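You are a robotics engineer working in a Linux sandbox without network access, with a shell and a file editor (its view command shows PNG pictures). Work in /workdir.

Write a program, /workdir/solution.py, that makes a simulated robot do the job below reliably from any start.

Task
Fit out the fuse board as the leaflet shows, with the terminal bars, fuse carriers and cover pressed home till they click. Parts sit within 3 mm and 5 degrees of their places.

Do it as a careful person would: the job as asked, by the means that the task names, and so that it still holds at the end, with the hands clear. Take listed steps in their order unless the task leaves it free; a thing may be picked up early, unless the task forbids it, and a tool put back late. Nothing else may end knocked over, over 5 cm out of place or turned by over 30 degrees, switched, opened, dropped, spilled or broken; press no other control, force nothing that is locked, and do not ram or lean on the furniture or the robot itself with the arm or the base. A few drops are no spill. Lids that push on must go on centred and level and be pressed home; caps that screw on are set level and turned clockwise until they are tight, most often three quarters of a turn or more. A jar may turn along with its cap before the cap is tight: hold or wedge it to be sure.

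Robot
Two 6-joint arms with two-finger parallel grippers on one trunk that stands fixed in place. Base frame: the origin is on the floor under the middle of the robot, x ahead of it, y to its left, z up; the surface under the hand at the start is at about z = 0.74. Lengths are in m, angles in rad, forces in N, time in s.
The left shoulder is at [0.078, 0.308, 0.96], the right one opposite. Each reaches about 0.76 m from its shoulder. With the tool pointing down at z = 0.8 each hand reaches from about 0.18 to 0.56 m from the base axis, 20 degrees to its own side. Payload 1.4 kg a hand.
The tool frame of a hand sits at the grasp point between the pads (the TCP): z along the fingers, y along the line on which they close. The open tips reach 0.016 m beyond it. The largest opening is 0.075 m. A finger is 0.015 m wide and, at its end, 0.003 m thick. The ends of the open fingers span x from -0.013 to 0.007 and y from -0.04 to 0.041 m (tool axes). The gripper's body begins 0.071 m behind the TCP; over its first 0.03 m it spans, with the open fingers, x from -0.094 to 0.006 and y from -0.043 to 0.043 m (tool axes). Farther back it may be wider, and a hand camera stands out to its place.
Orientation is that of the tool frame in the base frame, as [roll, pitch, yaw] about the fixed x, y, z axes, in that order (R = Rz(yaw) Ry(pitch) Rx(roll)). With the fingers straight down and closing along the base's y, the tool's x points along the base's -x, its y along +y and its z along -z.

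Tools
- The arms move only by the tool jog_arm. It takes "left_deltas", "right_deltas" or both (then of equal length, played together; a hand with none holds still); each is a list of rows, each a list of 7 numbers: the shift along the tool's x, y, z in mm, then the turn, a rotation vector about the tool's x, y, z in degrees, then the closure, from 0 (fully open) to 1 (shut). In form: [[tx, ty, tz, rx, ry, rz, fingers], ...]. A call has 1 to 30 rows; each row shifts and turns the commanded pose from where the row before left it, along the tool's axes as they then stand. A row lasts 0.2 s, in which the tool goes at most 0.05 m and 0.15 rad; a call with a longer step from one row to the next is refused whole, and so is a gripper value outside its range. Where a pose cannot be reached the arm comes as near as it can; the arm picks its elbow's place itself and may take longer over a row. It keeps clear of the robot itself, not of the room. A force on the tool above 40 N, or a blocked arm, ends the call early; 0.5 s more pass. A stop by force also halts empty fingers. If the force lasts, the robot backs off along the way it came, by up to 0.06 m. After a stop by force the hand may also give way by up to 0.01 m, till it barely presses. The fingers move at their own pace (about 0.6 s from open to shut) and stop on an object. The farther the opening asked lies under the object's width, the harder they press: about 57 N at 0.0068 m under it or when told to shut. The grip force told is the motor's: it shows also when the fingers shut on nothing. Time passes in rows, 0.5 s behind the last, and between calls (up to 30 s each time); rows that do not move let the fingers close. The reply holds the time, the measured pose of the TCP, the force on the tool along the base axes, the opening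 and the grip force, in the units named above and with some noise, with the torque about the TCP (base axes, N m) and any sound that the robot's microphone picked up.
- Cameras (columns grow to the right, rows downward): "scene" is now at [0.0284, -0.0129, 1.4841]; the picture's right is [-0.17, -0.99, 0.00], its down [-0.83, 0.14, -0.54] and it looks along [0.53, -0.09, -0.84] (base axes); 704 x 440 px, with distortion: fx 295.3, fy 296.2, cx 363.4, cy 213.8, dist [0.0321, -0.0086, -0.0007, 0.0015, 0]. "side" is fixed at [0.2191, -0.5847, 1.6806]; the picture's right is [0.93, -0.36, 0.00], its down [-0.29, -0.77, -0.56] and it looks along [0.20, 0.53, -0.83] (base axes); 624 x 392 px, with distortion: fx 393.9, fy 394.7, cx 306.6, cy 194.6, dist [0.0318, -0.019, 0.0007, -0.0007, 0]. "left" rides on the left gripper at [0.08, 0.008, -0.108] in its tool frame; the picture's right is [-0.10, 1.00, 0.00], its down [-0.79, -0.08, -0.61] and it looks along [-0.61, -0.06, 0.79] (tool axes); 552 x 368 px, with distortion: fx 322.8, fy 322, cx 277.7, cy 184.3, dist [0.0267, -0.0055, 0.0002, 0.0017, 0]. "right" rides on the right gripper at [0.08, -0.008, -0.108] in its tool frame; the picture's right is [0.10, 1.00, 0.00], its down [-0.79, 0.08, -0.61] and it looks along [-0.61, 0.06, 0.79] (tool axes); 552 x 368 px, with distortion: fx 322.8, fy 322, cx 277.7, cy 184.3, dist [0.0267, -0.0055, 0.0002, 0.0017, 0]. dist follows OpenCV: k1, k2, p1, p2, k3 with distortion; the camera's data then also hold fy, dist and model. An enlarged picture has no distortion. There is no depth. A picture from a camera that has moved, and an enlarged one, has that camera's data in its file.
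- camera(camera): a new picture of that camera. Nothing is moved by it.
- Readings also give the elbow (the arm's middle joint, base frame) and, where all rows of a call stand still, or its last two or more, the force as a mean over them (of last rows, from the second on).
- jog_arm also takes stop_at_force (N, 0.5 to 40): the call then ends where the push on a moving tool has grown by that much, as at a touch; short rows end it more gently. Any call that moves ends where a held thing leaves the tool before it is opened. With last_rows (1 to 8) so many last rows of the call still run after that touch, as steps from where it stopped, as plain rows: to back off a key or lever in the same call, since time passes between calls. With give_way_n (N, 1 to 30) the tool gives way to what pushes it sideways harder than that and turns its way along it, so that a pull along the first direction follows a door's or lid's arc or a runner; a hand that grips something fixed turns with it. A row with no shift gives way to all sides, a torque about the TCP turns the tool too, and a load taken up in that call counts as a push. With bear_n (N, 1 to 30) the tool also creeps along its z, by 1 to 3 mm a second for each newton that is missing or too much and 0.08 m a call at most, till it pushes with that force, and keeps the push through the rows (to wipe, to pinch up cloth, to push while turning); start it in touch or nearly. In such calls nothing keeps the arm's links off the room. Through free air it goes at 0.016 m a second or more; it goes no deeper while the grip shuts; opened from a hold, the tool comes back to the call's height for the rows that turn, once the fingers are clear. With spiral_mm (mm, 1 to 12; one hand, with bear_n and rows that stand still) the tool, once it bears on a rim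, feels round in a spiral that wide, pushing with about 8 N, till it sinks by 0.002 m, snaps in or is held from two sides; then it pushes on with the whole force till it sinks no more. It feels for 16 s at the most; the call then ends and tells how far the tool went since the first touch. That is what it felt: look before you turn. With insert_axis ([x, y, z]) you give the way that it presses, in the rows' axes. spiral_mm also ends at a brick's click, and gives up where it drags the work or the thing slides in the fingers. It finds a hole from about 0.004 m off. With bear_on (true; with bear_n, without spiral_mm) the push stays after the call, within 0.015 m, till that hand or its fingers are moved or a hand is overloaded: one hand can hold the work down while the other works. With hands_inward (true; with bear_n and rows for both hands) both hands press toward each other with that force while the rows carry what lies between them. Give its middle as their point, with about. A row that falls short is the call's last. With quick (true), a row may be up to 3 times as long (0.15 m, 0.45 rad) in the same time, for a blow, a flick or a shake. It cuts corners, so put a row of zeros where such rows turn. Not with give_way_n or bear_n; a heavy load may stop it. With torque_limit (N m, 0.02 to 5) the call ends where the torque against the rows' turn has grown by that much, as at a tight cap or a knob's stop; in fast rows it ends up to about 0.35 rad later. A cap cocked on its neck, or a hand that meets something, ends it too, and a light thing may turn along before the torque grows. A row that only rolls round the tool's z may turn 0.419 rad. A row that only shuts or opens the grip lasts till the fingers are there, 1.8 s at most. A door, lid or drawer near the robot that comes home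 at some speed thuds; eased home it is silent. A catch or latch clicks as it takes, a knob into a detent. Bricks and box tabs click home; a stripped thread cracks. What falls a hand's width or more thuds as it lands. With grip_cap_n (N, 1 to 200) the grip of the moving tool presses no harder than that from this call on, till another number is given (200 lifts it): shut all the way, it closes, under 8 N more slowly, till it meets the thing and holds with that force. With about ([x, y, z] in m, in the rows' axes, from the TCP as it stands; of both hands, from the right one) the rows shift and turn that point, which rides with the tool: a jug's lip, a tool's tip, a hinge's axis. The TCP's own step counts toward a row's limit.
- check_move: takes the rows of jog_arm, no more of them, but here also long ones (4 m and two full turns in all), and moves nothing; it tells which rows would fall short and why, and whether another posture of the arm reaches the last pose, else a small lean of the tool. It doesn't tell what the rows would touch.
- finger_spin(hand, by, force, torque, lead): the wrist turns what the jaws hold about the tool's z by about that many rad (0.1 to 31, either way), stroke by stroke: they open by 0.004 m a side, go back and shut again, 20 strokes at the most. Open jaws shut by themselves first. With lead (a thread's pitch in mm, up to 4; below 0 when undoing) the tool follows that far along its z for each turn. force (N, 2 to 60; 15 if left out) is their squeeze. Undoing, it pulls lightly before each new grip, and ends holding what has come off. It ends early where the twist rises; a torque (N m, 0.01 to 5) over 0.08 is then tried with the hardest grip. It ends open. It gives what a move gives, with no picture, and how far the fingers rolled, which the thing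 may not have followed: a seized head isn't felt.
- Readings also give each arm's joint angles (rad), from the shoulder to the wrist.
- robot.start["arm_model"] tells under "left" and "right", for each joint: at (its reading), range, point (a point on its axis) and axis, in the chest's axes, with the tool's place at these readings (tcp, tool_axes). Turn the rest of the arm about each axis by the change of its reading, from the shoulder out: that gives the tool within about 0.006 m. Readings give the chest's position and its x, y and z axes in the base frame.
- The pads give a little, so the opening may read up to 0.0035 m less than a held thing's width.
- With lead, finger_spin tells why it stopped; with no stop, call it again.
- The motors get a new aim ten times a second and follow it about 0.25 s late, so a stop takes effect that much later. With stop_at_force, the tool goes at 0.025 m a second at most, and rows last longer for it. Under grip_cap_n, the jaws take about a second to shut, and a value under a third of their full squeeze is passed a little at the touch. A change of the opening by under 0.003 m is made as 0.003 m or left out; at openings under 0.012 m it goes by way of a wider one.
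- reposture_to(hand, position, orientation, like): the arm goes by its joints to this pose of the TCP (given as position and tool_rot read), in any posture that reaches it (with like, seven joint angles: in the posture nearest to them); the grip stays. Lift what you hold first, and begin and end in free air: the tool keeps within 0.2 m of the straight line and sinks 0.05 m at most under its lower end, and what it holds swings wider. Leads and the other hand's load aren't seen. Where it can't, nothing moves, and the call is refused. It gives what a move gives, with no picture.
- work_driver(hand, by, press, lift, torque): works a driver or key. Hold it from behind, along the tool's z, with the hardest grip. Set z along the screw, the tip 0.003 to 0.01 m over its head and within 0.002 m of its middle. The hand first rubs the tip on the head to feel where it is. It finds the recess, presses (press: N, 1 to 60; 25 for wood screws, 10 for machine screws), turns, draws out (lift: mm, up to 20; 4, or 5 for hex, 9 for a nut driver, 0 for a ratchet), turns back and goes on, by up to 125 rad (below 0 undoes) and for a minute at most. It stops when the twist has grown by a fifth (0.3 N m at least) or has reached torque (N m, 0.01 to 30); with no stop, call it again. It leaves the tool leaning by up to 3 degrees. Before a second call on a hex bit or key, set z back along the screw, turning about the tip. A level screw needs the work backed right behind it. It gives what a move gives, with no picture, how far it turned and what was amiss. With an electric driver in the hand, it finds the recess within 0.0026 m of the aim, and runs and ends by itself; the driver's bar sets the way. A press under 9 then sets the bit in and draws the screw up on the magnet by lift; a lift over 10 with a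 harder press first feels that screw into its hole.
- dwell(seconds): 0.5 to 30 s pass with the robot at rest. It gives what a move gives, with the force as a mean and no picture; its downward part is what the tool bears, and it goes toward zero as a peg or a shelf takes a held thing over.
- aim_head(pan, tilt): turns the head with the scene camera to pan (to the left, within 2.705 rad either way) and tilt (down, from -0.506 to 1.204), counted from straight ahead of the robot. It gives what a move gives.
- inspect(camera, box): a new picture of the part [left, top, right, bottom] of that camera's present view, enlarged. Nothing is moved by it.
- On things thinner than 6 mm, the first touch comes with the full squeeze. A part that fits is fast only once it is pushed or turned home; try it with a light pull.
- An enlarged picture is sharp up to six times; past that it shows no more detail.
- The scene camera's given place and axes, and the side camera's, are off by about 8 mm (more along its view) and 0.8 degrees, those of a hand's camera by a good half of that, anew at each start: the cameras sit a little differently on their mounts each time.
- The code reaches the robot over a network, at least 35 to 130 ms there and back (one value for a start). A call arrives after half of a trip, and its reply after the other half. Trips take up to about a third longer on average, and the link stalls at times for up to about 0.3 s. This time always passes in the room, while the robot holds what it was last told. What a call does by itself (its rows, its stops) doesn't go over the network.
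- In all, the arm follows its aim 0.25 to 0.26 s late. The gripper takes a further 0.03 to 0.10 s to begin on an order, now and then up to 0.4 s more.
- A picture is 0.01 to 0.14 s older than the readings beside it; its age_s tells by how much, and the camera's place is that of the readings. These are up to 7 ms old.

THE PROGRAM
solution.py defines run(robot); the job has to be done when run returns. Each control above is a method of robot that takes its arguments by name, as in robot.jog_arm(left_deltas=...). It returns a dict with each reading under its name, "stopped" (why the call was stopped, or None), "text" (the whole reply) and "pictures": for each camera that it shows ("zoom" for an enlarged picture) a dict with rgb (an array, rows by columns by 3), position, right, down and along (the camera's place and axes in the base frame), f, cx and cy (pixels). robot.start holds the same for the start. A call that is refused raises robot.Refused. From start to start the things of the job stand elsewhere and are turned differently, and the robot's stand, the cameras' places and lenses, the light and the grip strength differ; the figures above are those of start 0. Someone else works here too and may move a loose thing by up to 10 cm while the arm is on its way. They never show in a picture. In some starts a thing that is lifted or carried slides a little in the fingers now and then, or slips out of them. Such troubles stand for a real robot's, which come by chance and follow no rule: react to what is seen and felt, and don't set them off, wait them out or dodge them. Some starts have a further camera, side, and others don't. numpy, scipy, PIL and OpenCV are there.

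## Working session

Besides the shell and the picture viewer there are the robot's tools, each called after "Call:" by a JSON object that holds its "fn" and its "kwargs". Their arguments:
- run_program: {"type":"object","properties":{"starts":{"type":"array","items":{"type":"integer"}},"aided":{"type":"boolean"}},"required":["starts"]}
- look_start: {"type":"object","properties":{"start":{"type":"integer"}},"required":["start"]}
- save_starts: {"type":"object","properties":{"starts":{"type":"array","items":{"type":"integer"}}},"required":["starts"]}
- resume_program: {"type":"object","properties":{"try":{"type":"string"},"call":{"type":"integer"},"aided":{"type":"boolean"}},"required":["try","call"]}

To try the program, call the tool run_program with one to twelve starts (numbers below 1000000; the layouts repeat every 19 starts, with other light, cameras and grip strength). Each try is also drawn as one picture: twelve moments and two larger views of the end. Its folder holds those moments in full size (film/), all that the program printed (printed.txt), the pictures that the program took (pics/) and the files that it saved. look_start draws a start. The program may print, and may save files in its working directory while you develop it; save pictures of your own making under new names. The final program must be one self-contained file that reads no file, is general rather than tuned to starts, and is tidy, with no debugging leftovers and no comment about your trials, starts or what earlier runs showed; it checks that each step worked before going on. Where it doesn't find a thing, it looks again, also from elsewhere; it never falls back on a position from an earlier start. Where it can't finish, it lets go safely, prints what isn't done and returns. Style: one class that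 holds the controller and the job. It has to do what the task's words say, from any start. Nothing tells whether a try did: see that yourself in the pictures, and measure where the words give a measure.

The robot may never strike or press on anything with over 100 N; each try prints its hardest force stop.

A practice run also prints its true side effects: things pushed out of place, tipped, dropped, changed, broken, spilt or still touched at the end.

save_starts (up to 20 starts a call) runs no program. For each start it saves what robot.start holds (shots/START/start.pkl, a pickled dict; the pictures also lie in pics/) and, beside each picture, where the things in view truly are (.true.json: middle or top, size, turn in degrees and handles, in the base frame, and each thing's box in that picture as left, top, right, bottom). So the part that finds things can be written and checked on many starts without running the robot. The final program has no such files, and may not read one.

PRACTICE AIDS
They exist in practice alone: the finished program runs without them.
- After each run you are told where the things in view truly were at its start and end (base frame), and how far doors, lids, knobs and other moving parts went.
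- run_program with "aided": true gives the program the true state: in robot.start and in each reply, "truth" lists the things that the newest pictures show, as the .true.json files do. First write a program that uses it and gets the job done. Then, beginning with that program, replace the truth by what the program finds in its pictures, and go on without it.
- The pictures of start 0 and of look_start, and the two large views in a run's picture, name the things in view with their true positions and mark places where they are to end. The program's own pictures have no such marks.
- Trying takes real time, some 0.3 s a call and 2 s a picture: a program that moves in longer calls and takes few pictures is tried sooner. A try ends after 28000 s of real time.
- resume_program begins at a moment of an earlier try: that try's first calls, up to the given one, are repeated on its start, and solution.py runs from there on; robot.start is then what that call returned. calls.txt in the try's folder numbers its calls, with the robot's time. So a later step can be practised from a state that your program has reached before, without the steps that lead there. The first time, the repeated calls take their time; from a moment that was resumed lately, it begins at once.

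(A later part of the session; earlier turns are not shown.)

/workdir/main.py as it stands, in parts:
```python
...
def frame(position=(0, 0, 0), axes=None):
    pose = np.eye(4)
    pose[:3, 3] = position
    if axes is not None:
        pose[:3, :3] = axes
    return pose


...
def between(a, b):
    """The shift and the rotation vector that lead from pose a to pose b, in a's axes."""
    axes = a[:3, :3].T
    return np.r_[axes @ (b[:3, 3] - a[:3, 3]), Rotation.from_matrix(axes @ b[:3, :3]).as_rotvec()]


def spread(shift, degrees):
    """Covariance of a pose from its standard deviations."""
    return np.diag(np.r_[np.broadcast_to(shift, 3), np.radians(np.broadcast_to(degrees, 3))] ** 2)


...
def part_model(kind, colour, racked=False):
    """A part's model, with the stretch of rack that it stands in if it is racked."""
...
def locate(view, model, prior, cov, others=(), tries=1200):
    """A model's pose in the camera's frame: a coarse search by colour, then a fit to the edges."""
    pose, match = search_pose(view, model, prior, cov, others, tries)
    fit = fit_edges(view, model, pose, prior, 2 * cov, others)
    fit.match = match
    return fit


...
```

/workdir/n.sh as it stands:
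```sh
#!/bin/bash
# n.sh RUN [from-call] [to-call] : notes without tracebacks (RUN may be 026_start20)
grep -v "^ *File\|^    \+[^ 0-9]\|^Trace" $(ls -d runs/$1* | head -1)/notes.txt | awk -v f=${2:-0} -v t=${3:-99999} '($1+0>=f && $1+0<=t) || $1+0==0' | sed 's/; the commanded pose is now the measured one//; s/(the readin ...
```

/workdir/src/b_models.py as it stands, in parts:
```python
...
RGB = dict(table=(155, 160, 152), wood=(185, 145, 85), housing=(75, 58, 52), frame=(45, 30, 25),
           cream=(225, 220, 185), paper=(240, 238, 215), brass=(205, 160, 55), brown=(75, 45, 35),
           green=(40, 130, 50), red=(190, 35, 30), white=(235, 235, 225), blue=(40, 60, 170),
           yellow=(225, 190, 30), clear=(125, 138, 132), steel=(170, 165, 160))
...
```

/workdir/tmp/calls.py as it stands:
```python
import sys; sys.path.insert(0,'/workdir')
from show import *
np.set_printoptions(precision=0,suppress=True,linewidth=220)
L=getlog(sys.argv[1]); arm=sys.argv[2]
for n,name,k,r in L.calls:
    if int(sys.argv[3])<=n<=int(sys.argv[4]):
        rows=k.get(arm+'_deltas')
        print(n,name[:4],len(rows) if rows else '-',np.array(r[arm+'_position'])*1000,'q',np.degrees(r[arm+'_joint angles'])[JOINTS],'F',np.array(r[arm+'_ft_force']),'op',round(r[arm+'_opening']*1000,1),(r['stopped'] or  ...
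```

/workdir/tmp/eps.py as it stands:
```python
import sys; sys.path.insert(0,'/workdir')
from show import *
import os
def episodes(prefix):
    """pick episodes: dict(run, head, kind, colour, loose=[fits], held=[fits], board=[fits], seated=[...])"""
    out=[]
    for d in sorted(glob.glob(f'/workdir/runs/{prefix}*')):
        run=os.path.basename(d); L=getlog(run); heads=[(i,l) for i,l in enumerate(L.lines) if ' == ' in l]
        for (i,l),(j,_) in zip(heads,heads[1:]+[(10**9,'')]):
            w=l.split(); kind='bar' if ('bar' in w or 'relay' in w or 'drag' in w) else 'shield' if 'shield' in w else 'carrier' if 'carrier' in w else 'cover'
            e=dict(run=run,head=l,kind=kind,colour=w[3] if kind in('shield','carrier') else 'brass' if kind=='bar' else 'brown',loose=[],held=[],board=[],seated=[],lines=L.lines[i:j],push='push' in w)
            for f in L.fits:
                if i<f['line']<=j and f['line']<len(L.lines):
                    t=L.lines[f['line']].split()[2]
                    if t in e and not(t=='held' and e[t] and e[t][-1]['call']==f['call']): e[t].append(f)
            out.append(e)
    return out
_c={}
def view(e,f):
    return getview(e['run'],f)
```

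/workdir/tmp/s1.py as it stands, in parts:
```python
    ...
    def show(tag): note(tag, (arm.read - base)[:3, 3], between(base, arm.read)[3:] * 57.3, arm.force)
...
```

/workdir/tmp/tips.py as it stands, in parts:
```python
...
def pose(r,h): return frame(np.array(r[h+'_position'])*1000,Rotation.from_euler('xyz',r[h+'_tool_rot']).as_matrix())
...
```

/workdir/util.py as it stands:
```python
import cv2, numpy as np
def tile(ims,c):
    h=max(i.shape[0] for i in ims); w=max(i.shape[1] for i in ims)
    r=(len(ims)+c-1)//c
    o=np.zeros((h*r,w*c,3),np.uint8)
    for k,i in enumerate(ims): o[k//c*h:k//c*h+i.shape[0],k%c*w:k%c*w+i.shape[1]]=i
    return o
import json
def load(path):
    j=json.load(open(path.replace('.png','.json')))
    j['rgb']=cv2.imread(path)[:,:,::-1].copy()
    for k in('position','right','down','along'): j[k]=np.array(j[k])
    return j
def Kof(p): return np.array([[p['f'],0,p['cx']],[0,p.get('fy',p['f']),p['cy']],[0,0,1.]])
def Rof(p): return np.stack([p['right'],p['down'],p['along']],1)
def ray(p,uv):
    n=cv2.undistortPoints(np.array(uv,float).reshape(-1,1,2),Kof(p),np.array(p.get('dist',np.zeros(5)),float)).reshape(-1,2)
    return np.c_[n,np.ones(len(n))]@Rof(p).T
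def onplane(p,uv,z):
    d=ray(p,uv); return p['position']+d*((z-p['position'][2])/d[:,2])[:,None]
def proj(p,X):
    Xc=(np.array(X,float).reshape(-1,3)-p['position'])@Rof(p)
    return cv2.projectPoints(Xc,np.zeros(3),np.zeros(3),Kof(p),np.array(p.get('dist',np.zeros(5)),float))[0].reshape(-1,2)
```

```bash
cd /workdir/tmp && cat > cal4.py <<'E'
from eps import *
import main,time
np.set_printoptions(precision=1,suppress=True,linewidth=200)
kind=sys.argv[1]; D6=np.array([1,1,1,57.3,57.3,57.3])
E=[e for e in episodes('029') if e['kind']==kind and e['held']]
wide=spread((0.7,2.5,2.5),(4,1,1))
R=[]
for e in E:
    prior=e['held'][0]['prior']@frame((0,0,2*(kind=='carrier')))
    m=part_model(kind,e['colour']); row=[]
    cov=wide if kind!='bar' else e['held'][0]['cov']
    for f in e['held'][:3]:
        v=view(e,f)
        a=locate(v,m,prior,cov,f['others'],500)
        d=between(prior,a.pose)*D6; row.append((d,a.quality,a.match,np.sqrt(np.diag(a.cov))*D6))
    print(e['run'][-2:],e['held'][0]['call'],e['colour'][:3],' '.join(e['head'].split('left' if 'left' in e['head'] else 'right')[1].split()[:3]),' | '.join(f'{q:.2f} {d[1]:4.1f} {d[2]:4.1f} {d[3]:4.1f}' for d,q,mm,s in row),row[0][3][1:4])
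E
python3 cal4.py bar; python3 cal4.py carrier
```

```text
57 56 bra -10 0 0 0.97 -1.0  0.9 -0.1 [0.3 0.5 0.6]
57 78 bra -20 0 0 1.00  0.2  1.5 -0.3 | 1.00  0.2  1.5 -0.1 | 0.97  0.0  1.9 -0.6 [0.3 0.6 1.2]
57 113 bra 35 -20 -20 0.76 -1.7 -1.9 -5.3 | 0.78 -1.8  0.6 -2.2 | 0.75 -1.4  1.3 -0.6 [1.2 0.4 0.4]
57 187 bra -35 20 0 0.71  1.6 -3.3  4.0 | 0.77  2.1 -1.6  5.4 | 0.45  1.1 -0.2  0.8 [0.9 2.4 2.4]
58 51 bra 0 20 0 0.92  1.2 -1.2  1.0 [0.7 0.8 0.8]
58 75 bra -20 0 0 1.00  0.1  1.3 -0.5 | 0.94  0.1  1.6 -0.3 | 0.97  0.2  1.5 -0.0 [0.8 1.3 2. ]
58 116 bra 35 -14 -20 0.78  1.1 -1.0 -3.5 | 0.78  2.0 -1.2 -2.2 | 0.67  1.5 -0.1 -1.3 [1.7 0.6 0.5]
61 47 bra 30 -20 0 0.87 -1.7  0.4  0.5 [1.  0.6 0.6]
61 68 bra -20 0 0 1.00 -0.3  0.8 -0.1 | 0.93 -0.4  1.1 -0.3 | 0.98 -0.5  1.2 -0.5 [0.3 0.5 1.1]
61 94 bra 35 -20 -20 0.87 -2.7  0.9 -2.2 | 0.76 -1.9  0.3 -2.3 | 0.74 -0.8  1.5  0.4 [1.1 0.6 0.9]
64 66 bra -10 -20 0 0.79 -0.1 -0.3  1.4 [0.4 3.3 1.3]
64 88 bra 20 0 0 1.00 -2.3  0.8 -0.1 | 0.80 -1.9  0.5  0.2 | 0.93 -1.6  0.4  0.3 [0.8 0.6 0.5]
64 158 bra 30 0 0 0.90 -0.5  1.2  1.2 | 0.71  0.1  0.8  1.3 | 0.68  0.2  0.9  1.4 [0.9 0.5 0.5]
64 205 bra 35 -14 -20 0.84 -0.4 -0.1 -2.9 | 0.76 -0.2 -0.1 -2.7 | 0.59 -0.9  1.2 -1.7 [1.1 0.5 0.5]
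66 47 bra 40 0 -20 0.75  1.7  0.5 -1.6 [1.3 0.5 0.5]
66 68 bra 25 0 0 0.97 -1.4  1.1 -0.3 | 0.68 -1.7  1.3 -0.4 | 0.66 -1.5  1.2 -0.4 [1.  0.6 0.5]
66 135 bra 25 0 0 1.00 -1.1  2.1 -0.0 | 0.82 -1.1  2.1  0.0 | 0.71 -1.1  2.1  0.0 [1.2 0.7 0.5]
66 164 bra 35 -20 -35 0.75 -3.7  1.2 -6.2 | 0.63  1.5  1.0 -2.4 | 0.81 -0.1  0.2 -4.3 [1.9 0.5 1. ]
69 46 bra 0 0 0 0.95 -0.4  0.9 -0.2 [0.4 0.6 0.6]
69 68 bra -10 0 0 0.83 -1.3 -0.3 -1.7 | 0.89 -1.0  2.3 -0.0 | 0.75 -0.6  1.8  0.9 [0.3 0.7 0.7]
69 144 bra -10 0 0 0.91  0.4  1.5  0.3 | 0.95  0.6  1.5  0.8 | 0.84 -0.6 -0.1 -3.4 [0.4 0.7 0.7]
69 230 bra -10 -8 0 0.85 -0.7  2.5 -1.6 | 0.74 -0.6  1.9 -1.3 | 0.72 -0.4  0.9 -1.4 [0.3 0.8 0.8]
69 302 bra -10 -8 0 0.83 -0.9  2.1 -1.8 | 0.72 -0.8  2.4 -1.5 | 0.73 -0.9  0.9 -2.4 [0.3 0.8 0.8]
69 329 bra -35 0 0 0.98 -0.4  1.7  0.4 | 0.93 -0.8  1.9 -1.3 | 0.96 -0.4  2.0  0.2 [0.3 0.7 1.3]
73 48 bra 48 0 50 0.72 -2.9 -1.0  1.0 [1.7 0.5 0.6]
75 48 bra 44 -20 0 0.91 -1.7  0.6 -0.1 [1.1 0.3 0.3]
75 72 bra 35 0 0 0.86  0.7  0.5  2.9 | 0.75 -1.0  0.4  1.0 | 0.75 -1.0  0.3  0.8 [0.8 0.4 0.5]
75 110 bra 35 20 35 0.81  3.8  0.2 -1.5 | 0.75  2.0  1.9 -0.4 | 0.76 -0.1  0.7 -2.5 [1.2 0.5 1. ]
58 388 gre 52 0 0 0.45 -3.1  0.9 -0.2 | 1.00 -1.6  0.3 -0.6 | 1.00 -2.3  0.7 -0.1 [1.9 1.8 4.8]
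58 417 red 48 0 0 0.42 -0.6  1.5 -3.3 | 0.85 -1.1  2.8 -0.2 | 0.80 -1.3  2.9  0.0 [2.7 1.2 1.8]
58 443 whi 40 0 0 0.94 -1.4  1.0 -2.1 | 0.61 -0.2  0.6  0.8 | 0.52 -0.4 -0.1 -1.3 [0.9 0.3 0.5]
58 510 whi 40 0 0 0.74 -0.4  0.7 -1.7 | 0.61  0.9 -1.1 -4.4 | 0.61  1.3 -1.2 -4.2 [1.1 0.4 0.5]
58 579 whi 40 0 0 0.78 -0.0  0.7 -1.7 | 0.72  0.1 -0.7 -5.4 | 0.63  0.2 -1.0 -4.4 [1.1 0.4 0.5]
61 348 gre 52 0 0 0.62  0.4 -0.6 -1.2 | 0.88  0.9 -0.0  0.5 | 0.95  1.0 -0.1  0.5 [2.8 1.7 4.5]
61 373 red 48 0 0 0.68  1.5  2.3 -0.9 | 0.82  0.7  1.9 -2.2 | 0.83  1.0  1.9 -2.1 [2.6 1.2 1.7]
61 440 red 48 0 0 0.63  1.8  1.9 -1.4 | 0.90  1.4  1.4 -2.9 | 0.87  0.8  1.9 -1.9 [2.5 1.2 1.7]
61 464 whi 40 0 0 0.70  0.1 -0.2 -3.0 | 0.88 -0.0 -0.2 -3.3 | 0.93 -0.1 -0.3 -3.3 [2.4 0.7 1. ]
61 490 blu 35 0 0 1.00 -2.0 -1.2 -0.3 | 0.90 -1.8 -1.3 -0.7 | 0.97 -1.7 -1.3 -0.5 [1.1 0.5 0.6]
64 466 gre 52 0 0 0.61 -1.1 -0.7  0.0 | 0.97 -1.3 -0.9 -0.3 | 0.98 -1.0 -1.1 -0.6 [2.8 1.7 4.5]
64 490 red 44 0 0 0.85 -1.2  0.3 -1.5 | 0.86 -1.6  1.0 -0.2 | 0.85 -1.2  0.8 -0.0 [2.1 1.1 1.2]
64 514 whi 40 0 0 0.98 -1.1  0.6 -1.8 | 0.79  0.1 -0.0 -0.4 | 0.71 -1.5  0.4 -1.0 [1.4 0.5 0.6]
64 590 whi 40 0 0 0.61 -1.6 -1.7 -2.7 | 0.88 -3.9 -0.8 -3.7 | 0.84 -4.3 -0.6 -3.9 [2.7 0.9 1.1]
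64 617 blu 35 0 0 0.89 -0.5  0.1  2.2 | 0.90  0.3 -1.4 -0.4 | 0.87  0.0 -1.1 -0.2 [2.5 1.2 1.3]
64 690 red 30 0 0 0.87 -2.0  0.1  1.2 | 0.91 -2.2  0.2  0.9 | 0.91 -2.1  0.2  1.1 [2.3 1.3 1.4]
64 714 yel 25 0 0 1.00  0.5  0.4  0.4 | 0.78  0.4  0.5 -0.1 | 0.65  0.5  0.4 -0.2 [0.9 0.7 0.7]
66 444 gre 52 0 0 0.67 -3.9  0.7 -0.7 | 1.00 -3.5  1.0  0.8 | 1.00 -1.0  0.2  0.0 [1.  1.7 4.6]
66 481 red 48 0 0 0.60  1.0  0.3 -4.8 | 0.94  1.6  2.5  1.4 | 0.89  0.8  1.6 -1.4 [1.1 0.7 1.8]
66 504 whi 40 0 0 0.78 -1.4  0.8 -0.8 | 0.51 -0.7  0.4 -0.6 | 0.84 -1.1  0.5 -0.6 [1.9 0.6 0.8]
66 530 blu 35 0 0 0.73 -2.0  1.8  0.5 | 0.80 -2.4  1.7  0.1 | 0.95 -2.3  1.6 -0.0 [1.6 0.6 0.8]
69 621 gre 52 0 0 0.56 -2.2  0.7 -0.5 | 0.82 -1.7  1.4  2.0 | 0.98 -1.9  1.5  1.9 [1.9 1.8 4.7]
69 673 red 48 0 0 0.59 -0.6  1.9 -1.3 | 0.90 -0.4  2.0 -0.4 | 0.91 -0.6  2.1 -0.5 [1.6 0.8 1.4]
69 696 whi 40 0 0 0.69 -3.5 -1.0 -0.0 | 0.83 -2.9 -1.0 -1.0 | 0.80 -1.3 -1.6 -0.7 [1.2 0.5 1. ]
69 773 whi 40 0 0 0.59  0.8  0.9 -2.8 | 0.41  0.3  1.4 -1.0 | 0.72  0.6  0.9 -3.4 [1.8 0.5 0.8]
69 799 blu 35 0 0 0.83 -1.5  0.6  0.7 | 0.94 -2.2  0.6  0.1 | 0.97 -2.3  0.6 -0.1 [1.3 0.6 0.8]
69 896 red 30 0 0 0.94 -5.3  2.8  0.3 | 0.85 -3.4  1.7  0.5 | 0.66 -0.8  0.5  2.4 [0.8 0.5 0.6]
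69 920 yel 25 0 0 0.84 -1.1  0.9 -0.5 | 0.93 -1.0  0.8 -0.6 | 0.62 -1.3  0.9 -1.5 [0.7 0.5 0.7]
69 958 whi 25 0 0 0.83 -3.1 -0.3 -0.4 | 0.93 -2.3  0.3  3.4 | 0.82 -2.2  0.2  3.1 [1.  1.  0.9]
69 985 blu 20 0 0 0.98 -2.0  2.5  0.3 | 0.95 -2.0  2.6  0.4 | 0.97 -1.8  2.4  0.4 [0.7 0.6 0.7]
```

```bash
cd /workdir/tmp && cat > cal5.py <<'E'
from eps import *
np.set_printoptions(precision=1,suppress=True,linewidth=200)
kind=sys.argv[1]; D6=np.array([1,1,1,57.3,57.3,57.3])
E=[e for e in episodes(sys.argv[2]) if e['kind']==kind and e['loose']]
up=frame((0,0,2*(kind=='carrier')*(sys.argv[2]<'030')))
for e in E:
    m=part_model(kind,e['colour'],kind=='carrier'); row=[]
    for f in e['loose'][:2]:
        v=view(e,f); prior=f['prior']@up
        oth=[(part_model('carrier',[k for k in RGB if tuple(mm.colour[0])==RGB[k]][0],True),p@up) if len(mm.span)==5 else (mm,p) for mm,p in f['others']]
        a=locate(v,m,prior,f['cov'],oth,600)
        d=between(f['fit'].pose@up,a.pose)*D6; row.append(f"{f['call']} m{a.match:.2f} q{f['fit'].quality:.2f}>{a.quality:.2f} {d[0]:4.1f} {d[1]:4.1f} {d[2]:4.1f} {d[5]:4.1f}")
    print(e['run'][-2:],e['colour'][:3],' '.join(e['head'].split('left' if 'left' in e['head'] else 'right')[1].split()[:3])[:12],' | '.join(row))
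E
python3 cal5.py bar 029; python3 cal5.py carrier 029
```

```text
57 bra -10 14 0 40 m0.13 q0.00>0.00  0.0  0.0 -0.0  0.0
57 bra -10 0 0 50 m0.71 q0.84>0.96  0.2 -0.1  1.5  0.2 | 52 m0.61 q0.99>0.91  0.1 -0.2  1.5  0.1
57 bra -20 0 0 72 m0.63 q0.95>1.00  0.1  0.1  0.6 -0.4 | 74 m0.60 q1.00>1.00  0.2  0.1  0.8 -0.5
57 bra 35 -20 -20 106 m0.70 q0.95>0.92 -0.2  1.0  0.2 -0.2 | 109 m0.69 q0.55>0.68 -0.3  0.7  0.3  0.3
57 bra -35 20 0 181 m0.66 q0.71>0.84 -0.1 -0.3 -1.0 -0.1 | 183 m0.51 q0.61>0.83 -0.5 -0.5 -1.7  0.1
57 bra 35 -20 0 266 m0.43 q0.44>0.30 -0.1  0.0 -1.2 -0.0
57 bra 35 -20 0 276 m0.45 q0.45>0.32 -0.1 -0.2 -1.4 -0.1 | 278 m0.39 q0.31>0.22  0.0 -0.0 -0.0  0.1
57 bra 35 -20 0 288 m0.43 q0.47>0.33 -0.1 -0.3 -1.5  0.1 | 290 m0.39 q0.39>0.29  0.0 -0.0 -0.0  0.0
57 bra 35 -20 0 300 m0.48 q0.33>0.30  0.2 -1.3  0.7  0.1
58 bra 0 20 0 43 m0.78 q0.95>0.97  0.0 -0.0  0.1  0.2 | 45 m0.79 q0.96>0.93  0.2 -0.2  0.7  0.0
58 bra -20 0 0 68 m0.67 q1.00>1.00  0.1 -0.2  1.4 -0.3 | 70 m0.61 q1.00>0.99  0.2  0.0  1.1 -0.5
58 bra [-120.0 2.9  96 m0.69 q0.96>0.73 -0.2  0.1  0.4 -0.1 | 99 m0.73 q0.79>0.86 -0.1  0.2 -0.0  0.2
58 bra 35 -14 -20 109 m0.75 q0.97>0.98 -0.1  1.0  0.0 -0.2 | 111 m0.74 q0.81>0.85 -0.3  0.4  0.4 -0.2
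61 bra 30 -20 0 41 m0.73 q0.90>0.90  0.3  1.2  0.7  0.0 | 43 m0.73 q0.89>0.85  0.4 -0.4  0.7 -0.0
61 bra -20 0 0 62 m0.65 q1.00>0.99  0.1 -0.0  1.0 -0.4 | 64 m0.56 q0.98>1.00  0.1  0.0  0.9 -0.4
61 bra 35 -20 -20 88 m0.73 q0.92>0.95  0.0 -1.2  0.1 -0.0 | 90 m0.71 q0.78>0.66  0.6  0.2  0.9  0.7
64 bra -10 -20 0 41 m0.66 q0.64>0.75 -0.3  0.3 -2.1  0.9 | 44 m0.59 q0.45>0.73  0.3  0.2 -2.1  0.1
64 bra -10 -20 0 56 m0.65 q0.60>0.80  0.1  0.2 -2.3  0.3 | 59 m0.58 q0.49>0.72  0.4  0.2 -2.0 -0.0
64 bra 20 0 0 82 m0.75 q1.00>0.99 -0.0  0.2  0.9 -0.1 | 84 m0.72 q1.00>0.91 -0.2 -1.2 -0.4  0.0
64 bra 30 0 0 152 m0.74 q0.98>0.91 -0.2 -1.0  0.1 -0.1 | 154 m0.77 q0.95>0.90 -0.0  0.0  1.3 -0.0
64 bra [-88.8 14.3  178 m0.71 q1.00>0.91  0.4 -0.3  0.6  0.3 | 180 m0.67 q0.66>0.65  0.3  0.0  0.4 -0.2
64 bra 30 -20 0 188 m0.75 q0.38>0.64 -0.5  6.1 -3.5 -0.4
64 bra 35 -14 -20 198 m0.69 q0.95>0.91 -0.1 -1.4 -0.2  0.0 | 200 m0.68 q0.79>0.77  0.4 -0.4  0.7  0.3
66 bra 40 0 -20 41 m0.75 q0.99>0.92  0.7  0.7  1.4  0.1 | 43 m0.75 q0.91>0.90  0.6  0.6  0.9  0.3
66 bra 25 0 0 62 m0.65 q0.91>0.84 -0.1 -0.4  0.2  0.1 | 64 m0.64 q0.98>0.90 -0.1 -0.2  0.4  0.1
66 bra 25 0 0 128 m0.69 q0.98>0.90 -0.1 -0.2  0.5  0.0 | 130 m0.63 q0.98>0.90 -0.1 -0.5  0.6  0.1
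66 bra 35 -20 -35 156 m0.76 q0.82>0.91  2.2  1.7  1.9 -0.1 | 158 m0.73 q0.69>0.61  1.0  0.7  0.4  0.4
69 bra 0 0 0 40 m0.66 q0.95>0.96  0.3  0.2  0.4  0.2 | 42 m0.63 q0.96>0.96  0.0 -0.1  0.6  0.1
69 bra -10 0 0 62 m0.66 q1.00>1.00  0.1 -0.1  1.4 -0.1 | 64 m0.58 q0.98>0.99 -0.2 -1.3  2.6  0.1
69 bra -10 0 0 136 m0.64 q0.96>0.95  0.0 -0.2  1.1 -0.3 | 139 m0.56 q0.97>0.93  0.0 -0.1  0.8 -0.2
69 bra -10 0 0 212 m0.02 q0.00>0.02 -0.0  0.3 -0.0  0.0
69 bra -10 -8 0 224 m0.72 q0.83>0.90  0.6  0.4  3.6 -0.0 | 226 m0.59 q0.71>0.72  0.3 -0.7  2.2 -0.1
69 bra -10 -8 0 295 m0.72 q0.79>0.90  0.6  0.3  3.8  0.0 | 297 m0.58 q0.69>0.69  0.3  1.2  2.1 -0.1
69 bra -35 0 0 322 m0.66 q0.94>0.99 -0.0 -0.0  1.5  0.0 | 324 m0.55 q1.00>1.00 -0.1  0.1  1.5  0.2
73 bra 48 0 50 42 m0.79 q0.74>0.89 -2.9  0.8  1.7 -0.4 | 44 m0.77 q0.87>0.80  0.7 -0.4 -0.6 -0.7
73 bra -25 0 0 63 m0.64 q1.00>0.95 -0.1  0.1  1.2 -0.4 | 66 m0.60 q0.91>0.85 -0.2  0.1  1.0  0.1
73 bra -25 0 0 82 m0.70 q1.00>0.95  0.1 -0.1  1.1 -0.6 | 84 m0.61 q0.88>0.89  0.3 -0.1  1.0  0.1
73 bra -25 0 0 100 m0.69 q1.00>0.93  0.1 -0.1  1.3 -0.4 | 102 m0.60 q0.90>0.86  0.2 -0.1  1.0 -0.1
73 bra -25 0 0 118 m0.68 q1.00>0.96  0.1 -0.1  1.2 -0.5 | 120 m0.60 q0.91>0.89  0.1 -0.1  1.1 -0.3
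73 bra -25 0 0 136 m0.67 q0.96>0.97  0.3 -0.1  0.9  0.1 | 139 m0.56 q0.91>0.91  0.1 -0.2  0.8 -0.3
73 bra -25 0 0 155 m0.68 q0.98>0.97  0.1 -0.1  1.1 -0.6 | 158 m0.61 q0.92>0.88  0.3 -0.1  1.0  0.2
75 bra 44 -20 0 41 m0.76 q0.91>0.81  0.1  0.5  0.8  0.0 | 44 m0.73 q0.85>0.81  0.1 -0.3  1.4  0.2
75 bra 35 0 0 64 m0.72 q0.88>0.90 -0.1 -0.2  0.2  0.0 | 66 m0.69 q0.98>0.90 -0.0 -0.3  0.3  0.2
75 bra 35 20 35 100 m0.73 q0.66>0.92 -3.2  2.3  2.5  0.1 | 103 m0.76 q0.79>0.77 -0.1  0.1 -0.2 -0.1
58 gre 52 0 0 381 m0.66 q0.84>0.83 -0.0  0.8  0.0 -0.2 | 384 m0.74 q0.92>0.78  0.1  1.5 -1.3  0.6
58 red 48 0 0 410 m0.71 q0.93>0.80 -0.1 -2.0  2.9 -0.4 | 412 m0.58 q0.69>0.96 -0.0  0.2  0.1 -0.1
58 whi 40 0 0 436 m0.78 q0.98>1.00 -0.0 -1.5 -0.2  0.1 | 438 m0.67 q0.96>0.85  0.0 -1.1  0.5 -0.0
58 whi 40 0 0 504 m0.85 q0.98>1.00  0.0 -1.4 -0.6 -0.0 | 506 m0.81 q0.93>0.85 -0.0 -2.4  0.6 -0.1
58 whi 40 0 0 572 m0.85 q0.91>1.00  0.0 -1.3 -0.7  0.0 | 574 m0.81 q0.97>0.85  0.0 -1.4  0.5  0.0
58 whi 40 0 0 645 m0.38 q0.23>0.21  1.7  1.7 -0.9  0.6
58 whi 40 0 0 655 m0.45 q0.32>0.21  0.5 -0.2 -0.3  1.7
61 gre 52 0 0 342 m0.77 q1.00>0.80  0.4 -2.1 -0.9 -0.1 | 344 m0.74 q0.94>0.97 -0.1  3.0 -0.6  1.3
61 red 48 0 0 366 m0.72 q0.68>0.84 -1.0 -3.1  2.7 -1.3 | 368 m0.55 q0.50>0.60  0.2 -0.8  0.9 -0.2
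61 red 48 0 0 434 m0.72 q0.68>0.79  0.0 -3.5  0.3  0.2 | 436 m0.50 q0.46>0.37  0.2  0.1  0.0 -0.2
61 whi 40 0 0 457 m0.85 q0.87>1.00  0.2  1.4 -0.9 -0.0 | 459 m0.81 q0.68>1.00  0.2 -1.2 -0.4 -0.2
61 blu 35 0 0 484 m0.89 q0.80>1.00  0.4  0.7 -1.6  0.8 | 486 m0.80 q0.72>1.00  0.4  1.0 -1.4  1.1
64 gre 52 0 0 460 m0.75 q0.78>0.78  0.3  1.0  0.1  1.2 | 462 m0.74 q0.69>0.96  0.1  2.7 -0.9  1.6
64 red 44 0 0 483 m0.78 q0.96>0.94 -0.0  1.2  0.7 -0.0 | 485 m0.68 q0.97>1.00  0.1  0.0  0.1 -0.1
64 whi 40 0 0 508 m0.81 q1.00>1.00  0.0 -0.8 -0.5  0.0 | 510 m0.71 q0.86>0.90 -0.0 -0.1 -0.0  0.1
64 whi 40 0 0 583 m0.85 q1.00>1.00 -0.8  4.2  1.8  0.6 | 585 m0.79 q1.00>0.84 -0.2  2.1 -0.3  1.1
64 blu 35 0 0 610 m0.89 q0.77>1.00  0.2  1.3 -1.0  0.8 | 612 m0.87 q0.75>0.97  0.3  1.2 -1.2  1.0
64 red 30 0 0 684 m0.79 q0.73>0.90 -0.1  1.5 -0.4  0.0 | 686 m0.74 q0.79>0.87 -0.0  1.4 -0.7  0.5
64 yel 25 0 0 708 m0.83 q0.76>0.85  0.0  0.4 -0.0  0.2 | 710 m0.79 q0.58>0.72 -0.1  0.5  0.5  0.3
66 gre 52 0 0 438 m0.72 q0.70>0.82 -0.3  1.9 -1.2 -0.5 | 440 m0.67 q0.98>0.91  0.3  1.1 -0.4  1.0
66 red 48 0 0 462 m0.66 q0.54>0.72 -0.4 -1.8 -3.2 -0.6 | 464 m0.60 q0.62>0.67 -0.0  0.8 -1.7  0.1
66 red 48 0 0 474 m0.64 q0.54>0.64 -0.1 -2.8  2.5  0.3 | 476 m0.56 q0.54>0.47  0.0 -0.3 -0.1  0.5
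66 whi 40 0 0 498 m0.80 q0.79>1.00  0.3  0.3 -1.7  1.1 | 500 m0.46 q0.89>0.91  0.0 -0.1 -0.1  0.1
66 blu 35 0 0 524 m0.89 q0.98>0.98  0.1  3.6  0.8  0.0 | 526 m0.87 q0.94>1.00  0.0  2.0 -0.9  0.2
69 gre 52 0 0 614 m0.71 q0.64>0.75 -0.1  1.9  1.1 -0.1 | 616 m0.70 q0.84>0.73  0.3  1.0 -1.7  1.2
69 red 48 0 0 643 m0.68 q0.67>0.98 -0.1 -5.0  2.1  1.0 | 645 m0.47 q0.51>0.94 -0.3 -3.2  2.0  0.2
69 red 48 0 0 655 m0.70 q0.65>0.98 -0.2 -5.6  2.0  0.7 | 657 m0.40 q0.53>0.50  0.1  0.1  0.1  0.6
69 red 48 0 0 667 m0.68 q0.76>0.70  0.1 -3.9  2.3  0.7 | 669 m0.60 q0.54>0.18 -1.3  0.1 -2.1 -1.1
69 whi 40 0 0 690 m0.82 q0.98>1.00 -0.0  0.1 -1.9 -0.1 | 692 m0.79 q0.76>1.00  0.1  1.4 -0.9 -0.2
69 whi 40 0 0 767 m0.69 q0.74>0.98  0.1 -3.1  0.2  0.0 | 769 m0.56 q0.70>0.86  0.2 -1.3  2.4  0.3
69 blu 35 0 0 793 m0.89 q0.94>0.85  0.0  3.2  0.5  0.5 | 795 m0.88 q0.92>0.96 -0.1  2.1 -0.6 -0.3
69 red 30 0 0 890 m0.78 q0.97>0.96 -0.1  3.7  1.9  0.1 | 892 m0.72 q0.98>0.76 -0.1  2.2  1.2 -0.2
69 yel 25 0 0 913 m0.85 q0.66>0.86 -0.0 -0.4 -0.2  0.1 | 916 m0.80 q0.69>0.86 -0.0  0.5  0.4 -0.1
69 whi 25 0 0 952 m0.84 q0.88>1.00  0.1  0.1 -1.8 -0.1 | 954 m0.81 q0.86>1.00  0.1  0.5 -1.3 -0.1
69 blu 20 0 0 979 m0.87 q0.93>0.96 -0.1  2.6  1.6  0.1 | 981 m0.89 q1.00>1.00 -0.1  2.8  1.6  0.1
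```

```bash
cd /workdir && python3 - <<'E'
import subprocess,cv2,numpy as np
ims=[]
for run,c in (('61','434,436'),('69','667,669'),('57','266,276'),('58','645,655')):
    subprocess.run(f'python3 show.py 029_start{run} {c} 2 130,0,430,260 1.5',shell=True); ims.append(cv2.imread('tmp/a.png'))
cv2.imwrite('tmp/a.png',np.vstack([np.hstack(ims[:2]),np.hstack(ims[2:])]))
E
./n.sh 029_start73 37 100 | cut -c1-120
```

```text
  37    82 board 0.87 0.80 [0.9 0.1 0.9 -0.3 -0.1 -0.3] [0.4 0.4 0.4 0.2 0.2 0.1]
  38    84 checkpoint
  38    84 == relay [712.9 -263.8] right 48 0 50 64.00 117.51 [360.0 -120.0] -45.00
  42   103 loose 0.83 0.74 [-2.2 -1.3 -2.3 0.1 0.2 -0.2]
  43   106   settle [0.3 1.9 2.3]
  44   106 loose 0.82 0.87 [0.2 1.0 1.5 0.1 0.1 0.3]
  45   109   settle [0.6 0.5 2.5]
  46   110 gripped [0.6 0.5 2.5] 8.90
  48   113 held 0.76 0.85 [0.0 -2.8 -0.9 1.2 -0.0 0.6]
  52   124   settle [-1.9 -0.2 -0.4]
  54   128 bear 2 (0, 0) [0.5 -0.3 3.0] [1.5 1.4 2.9] [-0.0 -0.7 -0.2] False
  55   129 eased [1.8 1.1 3.0]
  57   133 == terminal bar 1 left -25 0 0 24.00 31.00
  63   152 loose 0.66 1.00 [2.7 5.2 0.7 0.1 -0.0 -1.1]
  64   154   settle [-2.3 -1.4 1.8]
  65   156   settle [-1.0 -0.7 2.2]
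  66   156 loose 0.58 0.91 [-0.3 0.9 0.2 -0.0 -0.0 -0.3]
  67   159   settle [-0.3 -0.8 7.1]
  68   161   settle [-0.0 -1.2 7.5]
  69   163   settle [0.3 -1.6 6.6]
  70   165   settle [0.2 -1.4 6.5]
  70   165 MISHAP the fingers do not get down beside the brass bar
  77   176 survey 19 of 19
  78   199 checkpoint
  78   199 == terminal bar 1 left -25 0 0 24.00 21.00
  82   210 loose 0.67 1.00 [-2.6 3.5 1.2 0.1 0.1 0.3]
  83   213   settle [0.5 1.1 1.2]
  84   213 loose 0.61 0.88 [0.4 2.0 -0.1 -0.0 0.0 -0.6]
  85   216   settle [2.0 0.3 6.8]
  86   218   settle [2.3 0.1 6.6]
  87   220   settle [2.5 -0.6 6.2]
  88   221   settle [2.5 -0.4 6.1]
  88   221 MISHAP the fingers do not get down beside the brass bar
  95   233 survey 19 of 19
  96   251 checkpoint
  96   251 == terminal bar 1 left -25 0 0 24.00 21.00
 100   262 loose 0.66 1.00 [-2.3 4.5 0.7 0.1 0.1 0.1]
```

View /workdir/tmp/a.png

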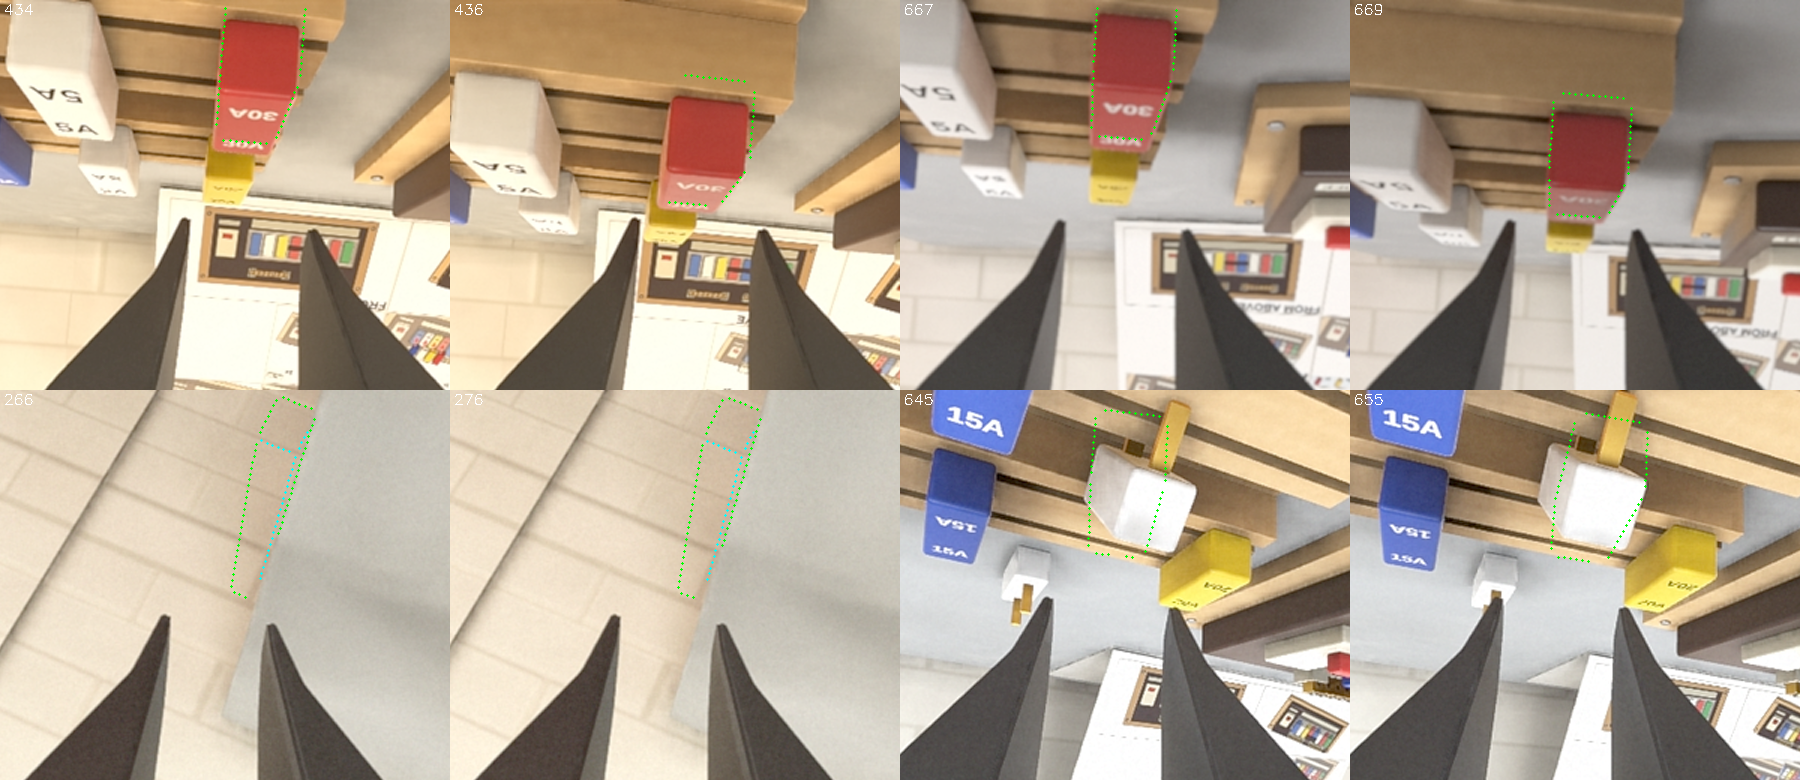

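```bash
cd /workdir && python3 tmp/calls.py 029_start73 left 60 72 | cut -c1-150; python3 show.py 029_start73 63,66 2 && python3 -c "
import cv2,numpy as np,glob
a=cv2.imread('tmp/a.png'); fs=sorted(glob.glob('runs/029_start73/film/*')); print(fs)
b=cv2.imread([f for f in fs if f.split('/')[-1].startswith('05')][0]); print(b.shape)
b=cv2.resize(b,None,fx=a.shape[1]/b.shape[1],fy=a.shape[1]/b.shape[1]); cv2.imwrite('tmp/a.png',np.vstack([a,b]))"
```

```text
60 jog_ 30 [446.   8. 886.] q [25. 52. 57. 69. 66. 72.] F [-6.  3.  0.] op 24.0  [ 0. -0. -1.  0.  0. -0.]
61 jog_ 6 [ 370. -114.  864.] q [40. 60. 49. 69. 62. 87.] F [-2.  2. -0.] op 24.0  [23. -8. 15. -1.  1. -0.]
62 jog_ 5 [ 372. -114.  807.] q [40. 64. 55. 59. 62. 87.] F [-0. -0.  1.] op 24.0  [-5.  0.  9. -0.  0. -0.]
64 jog_ 7 [ 375. -113.  790.] q [40. 68. 52. 60. 62. 86.] F [-0. -0.  1.] op 24.0  [-6. -1.  6. -0. -0.  0.]
65 jog_ 6 [ 376. -113.  790.] q [40. 68. 51. 60. 62. 85.] F [-4.  3.  1.] op 24.0  [-0. -0.  0.  0.  0. -0.]
67 jog_ 11 [ 377. -112.  778.] q [39. 69. 52. 58. 62. 85.] F [-10.   6.   2.] op 24.0  [-2.  0.  3. -0. -0.  0.]
68 jog_ 6 [ 378. -112.  778.] q [39. 69. 51. 58. 62. 85.] F [-1. -0.  2.] op 24.0  [-0.  0.  1. -0.  0.  0.]
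69 jog_ 6 [ 378. -113.  777.] q [39. 69. 51. 58. 62. 85.] F [-8.  5.  4.] op 24.0  [-2.  0.  2. -0.  0.  0.]
70 jog_ 6 [ 378. -112.  777.] q [39. 69. 52. 58. 62. 85.] F [-6.  5.  4.] op 24.0  [-0.  1. -0. -0.  0.  0.]
71 jog_ 7 [ 375. -110.  798.] q [39. 67. 52. 61. 62. 85.] F [ 5. -2. -1.] op 24.0  [ 2. -0. -5.  0.  0.  0.]
72 jog_ 2 [ 373. -109.  853.] q [39. 63. 47. 70. 62. 85.] F [ 1. -2. -1.] op 24.0  [ 13.  -1. -24.  -0.   0.  -0.]
['runs/029_start73/film/00_0s.png', 'runs/029_start73/film/01_16s.png', 'runs/029_start73/film/02_66s.png', 'runs/029_start73/film/03_82s.png', 'runs/029_start73/film/04_113s.png', 'runs/029_start73/film/05_135s.png', 'runs/029_start73/film/06_168s.png', 'runs/029_start73/film/07_221s.png', 'runs/029_start73/film/08_265s.png', 'runs/029_start73/film/09_308s.png', 'runs/029_start73/film/10_386s.png', 'runs/029_start73/film/11_458s.png']
(400, 640, 3)
```

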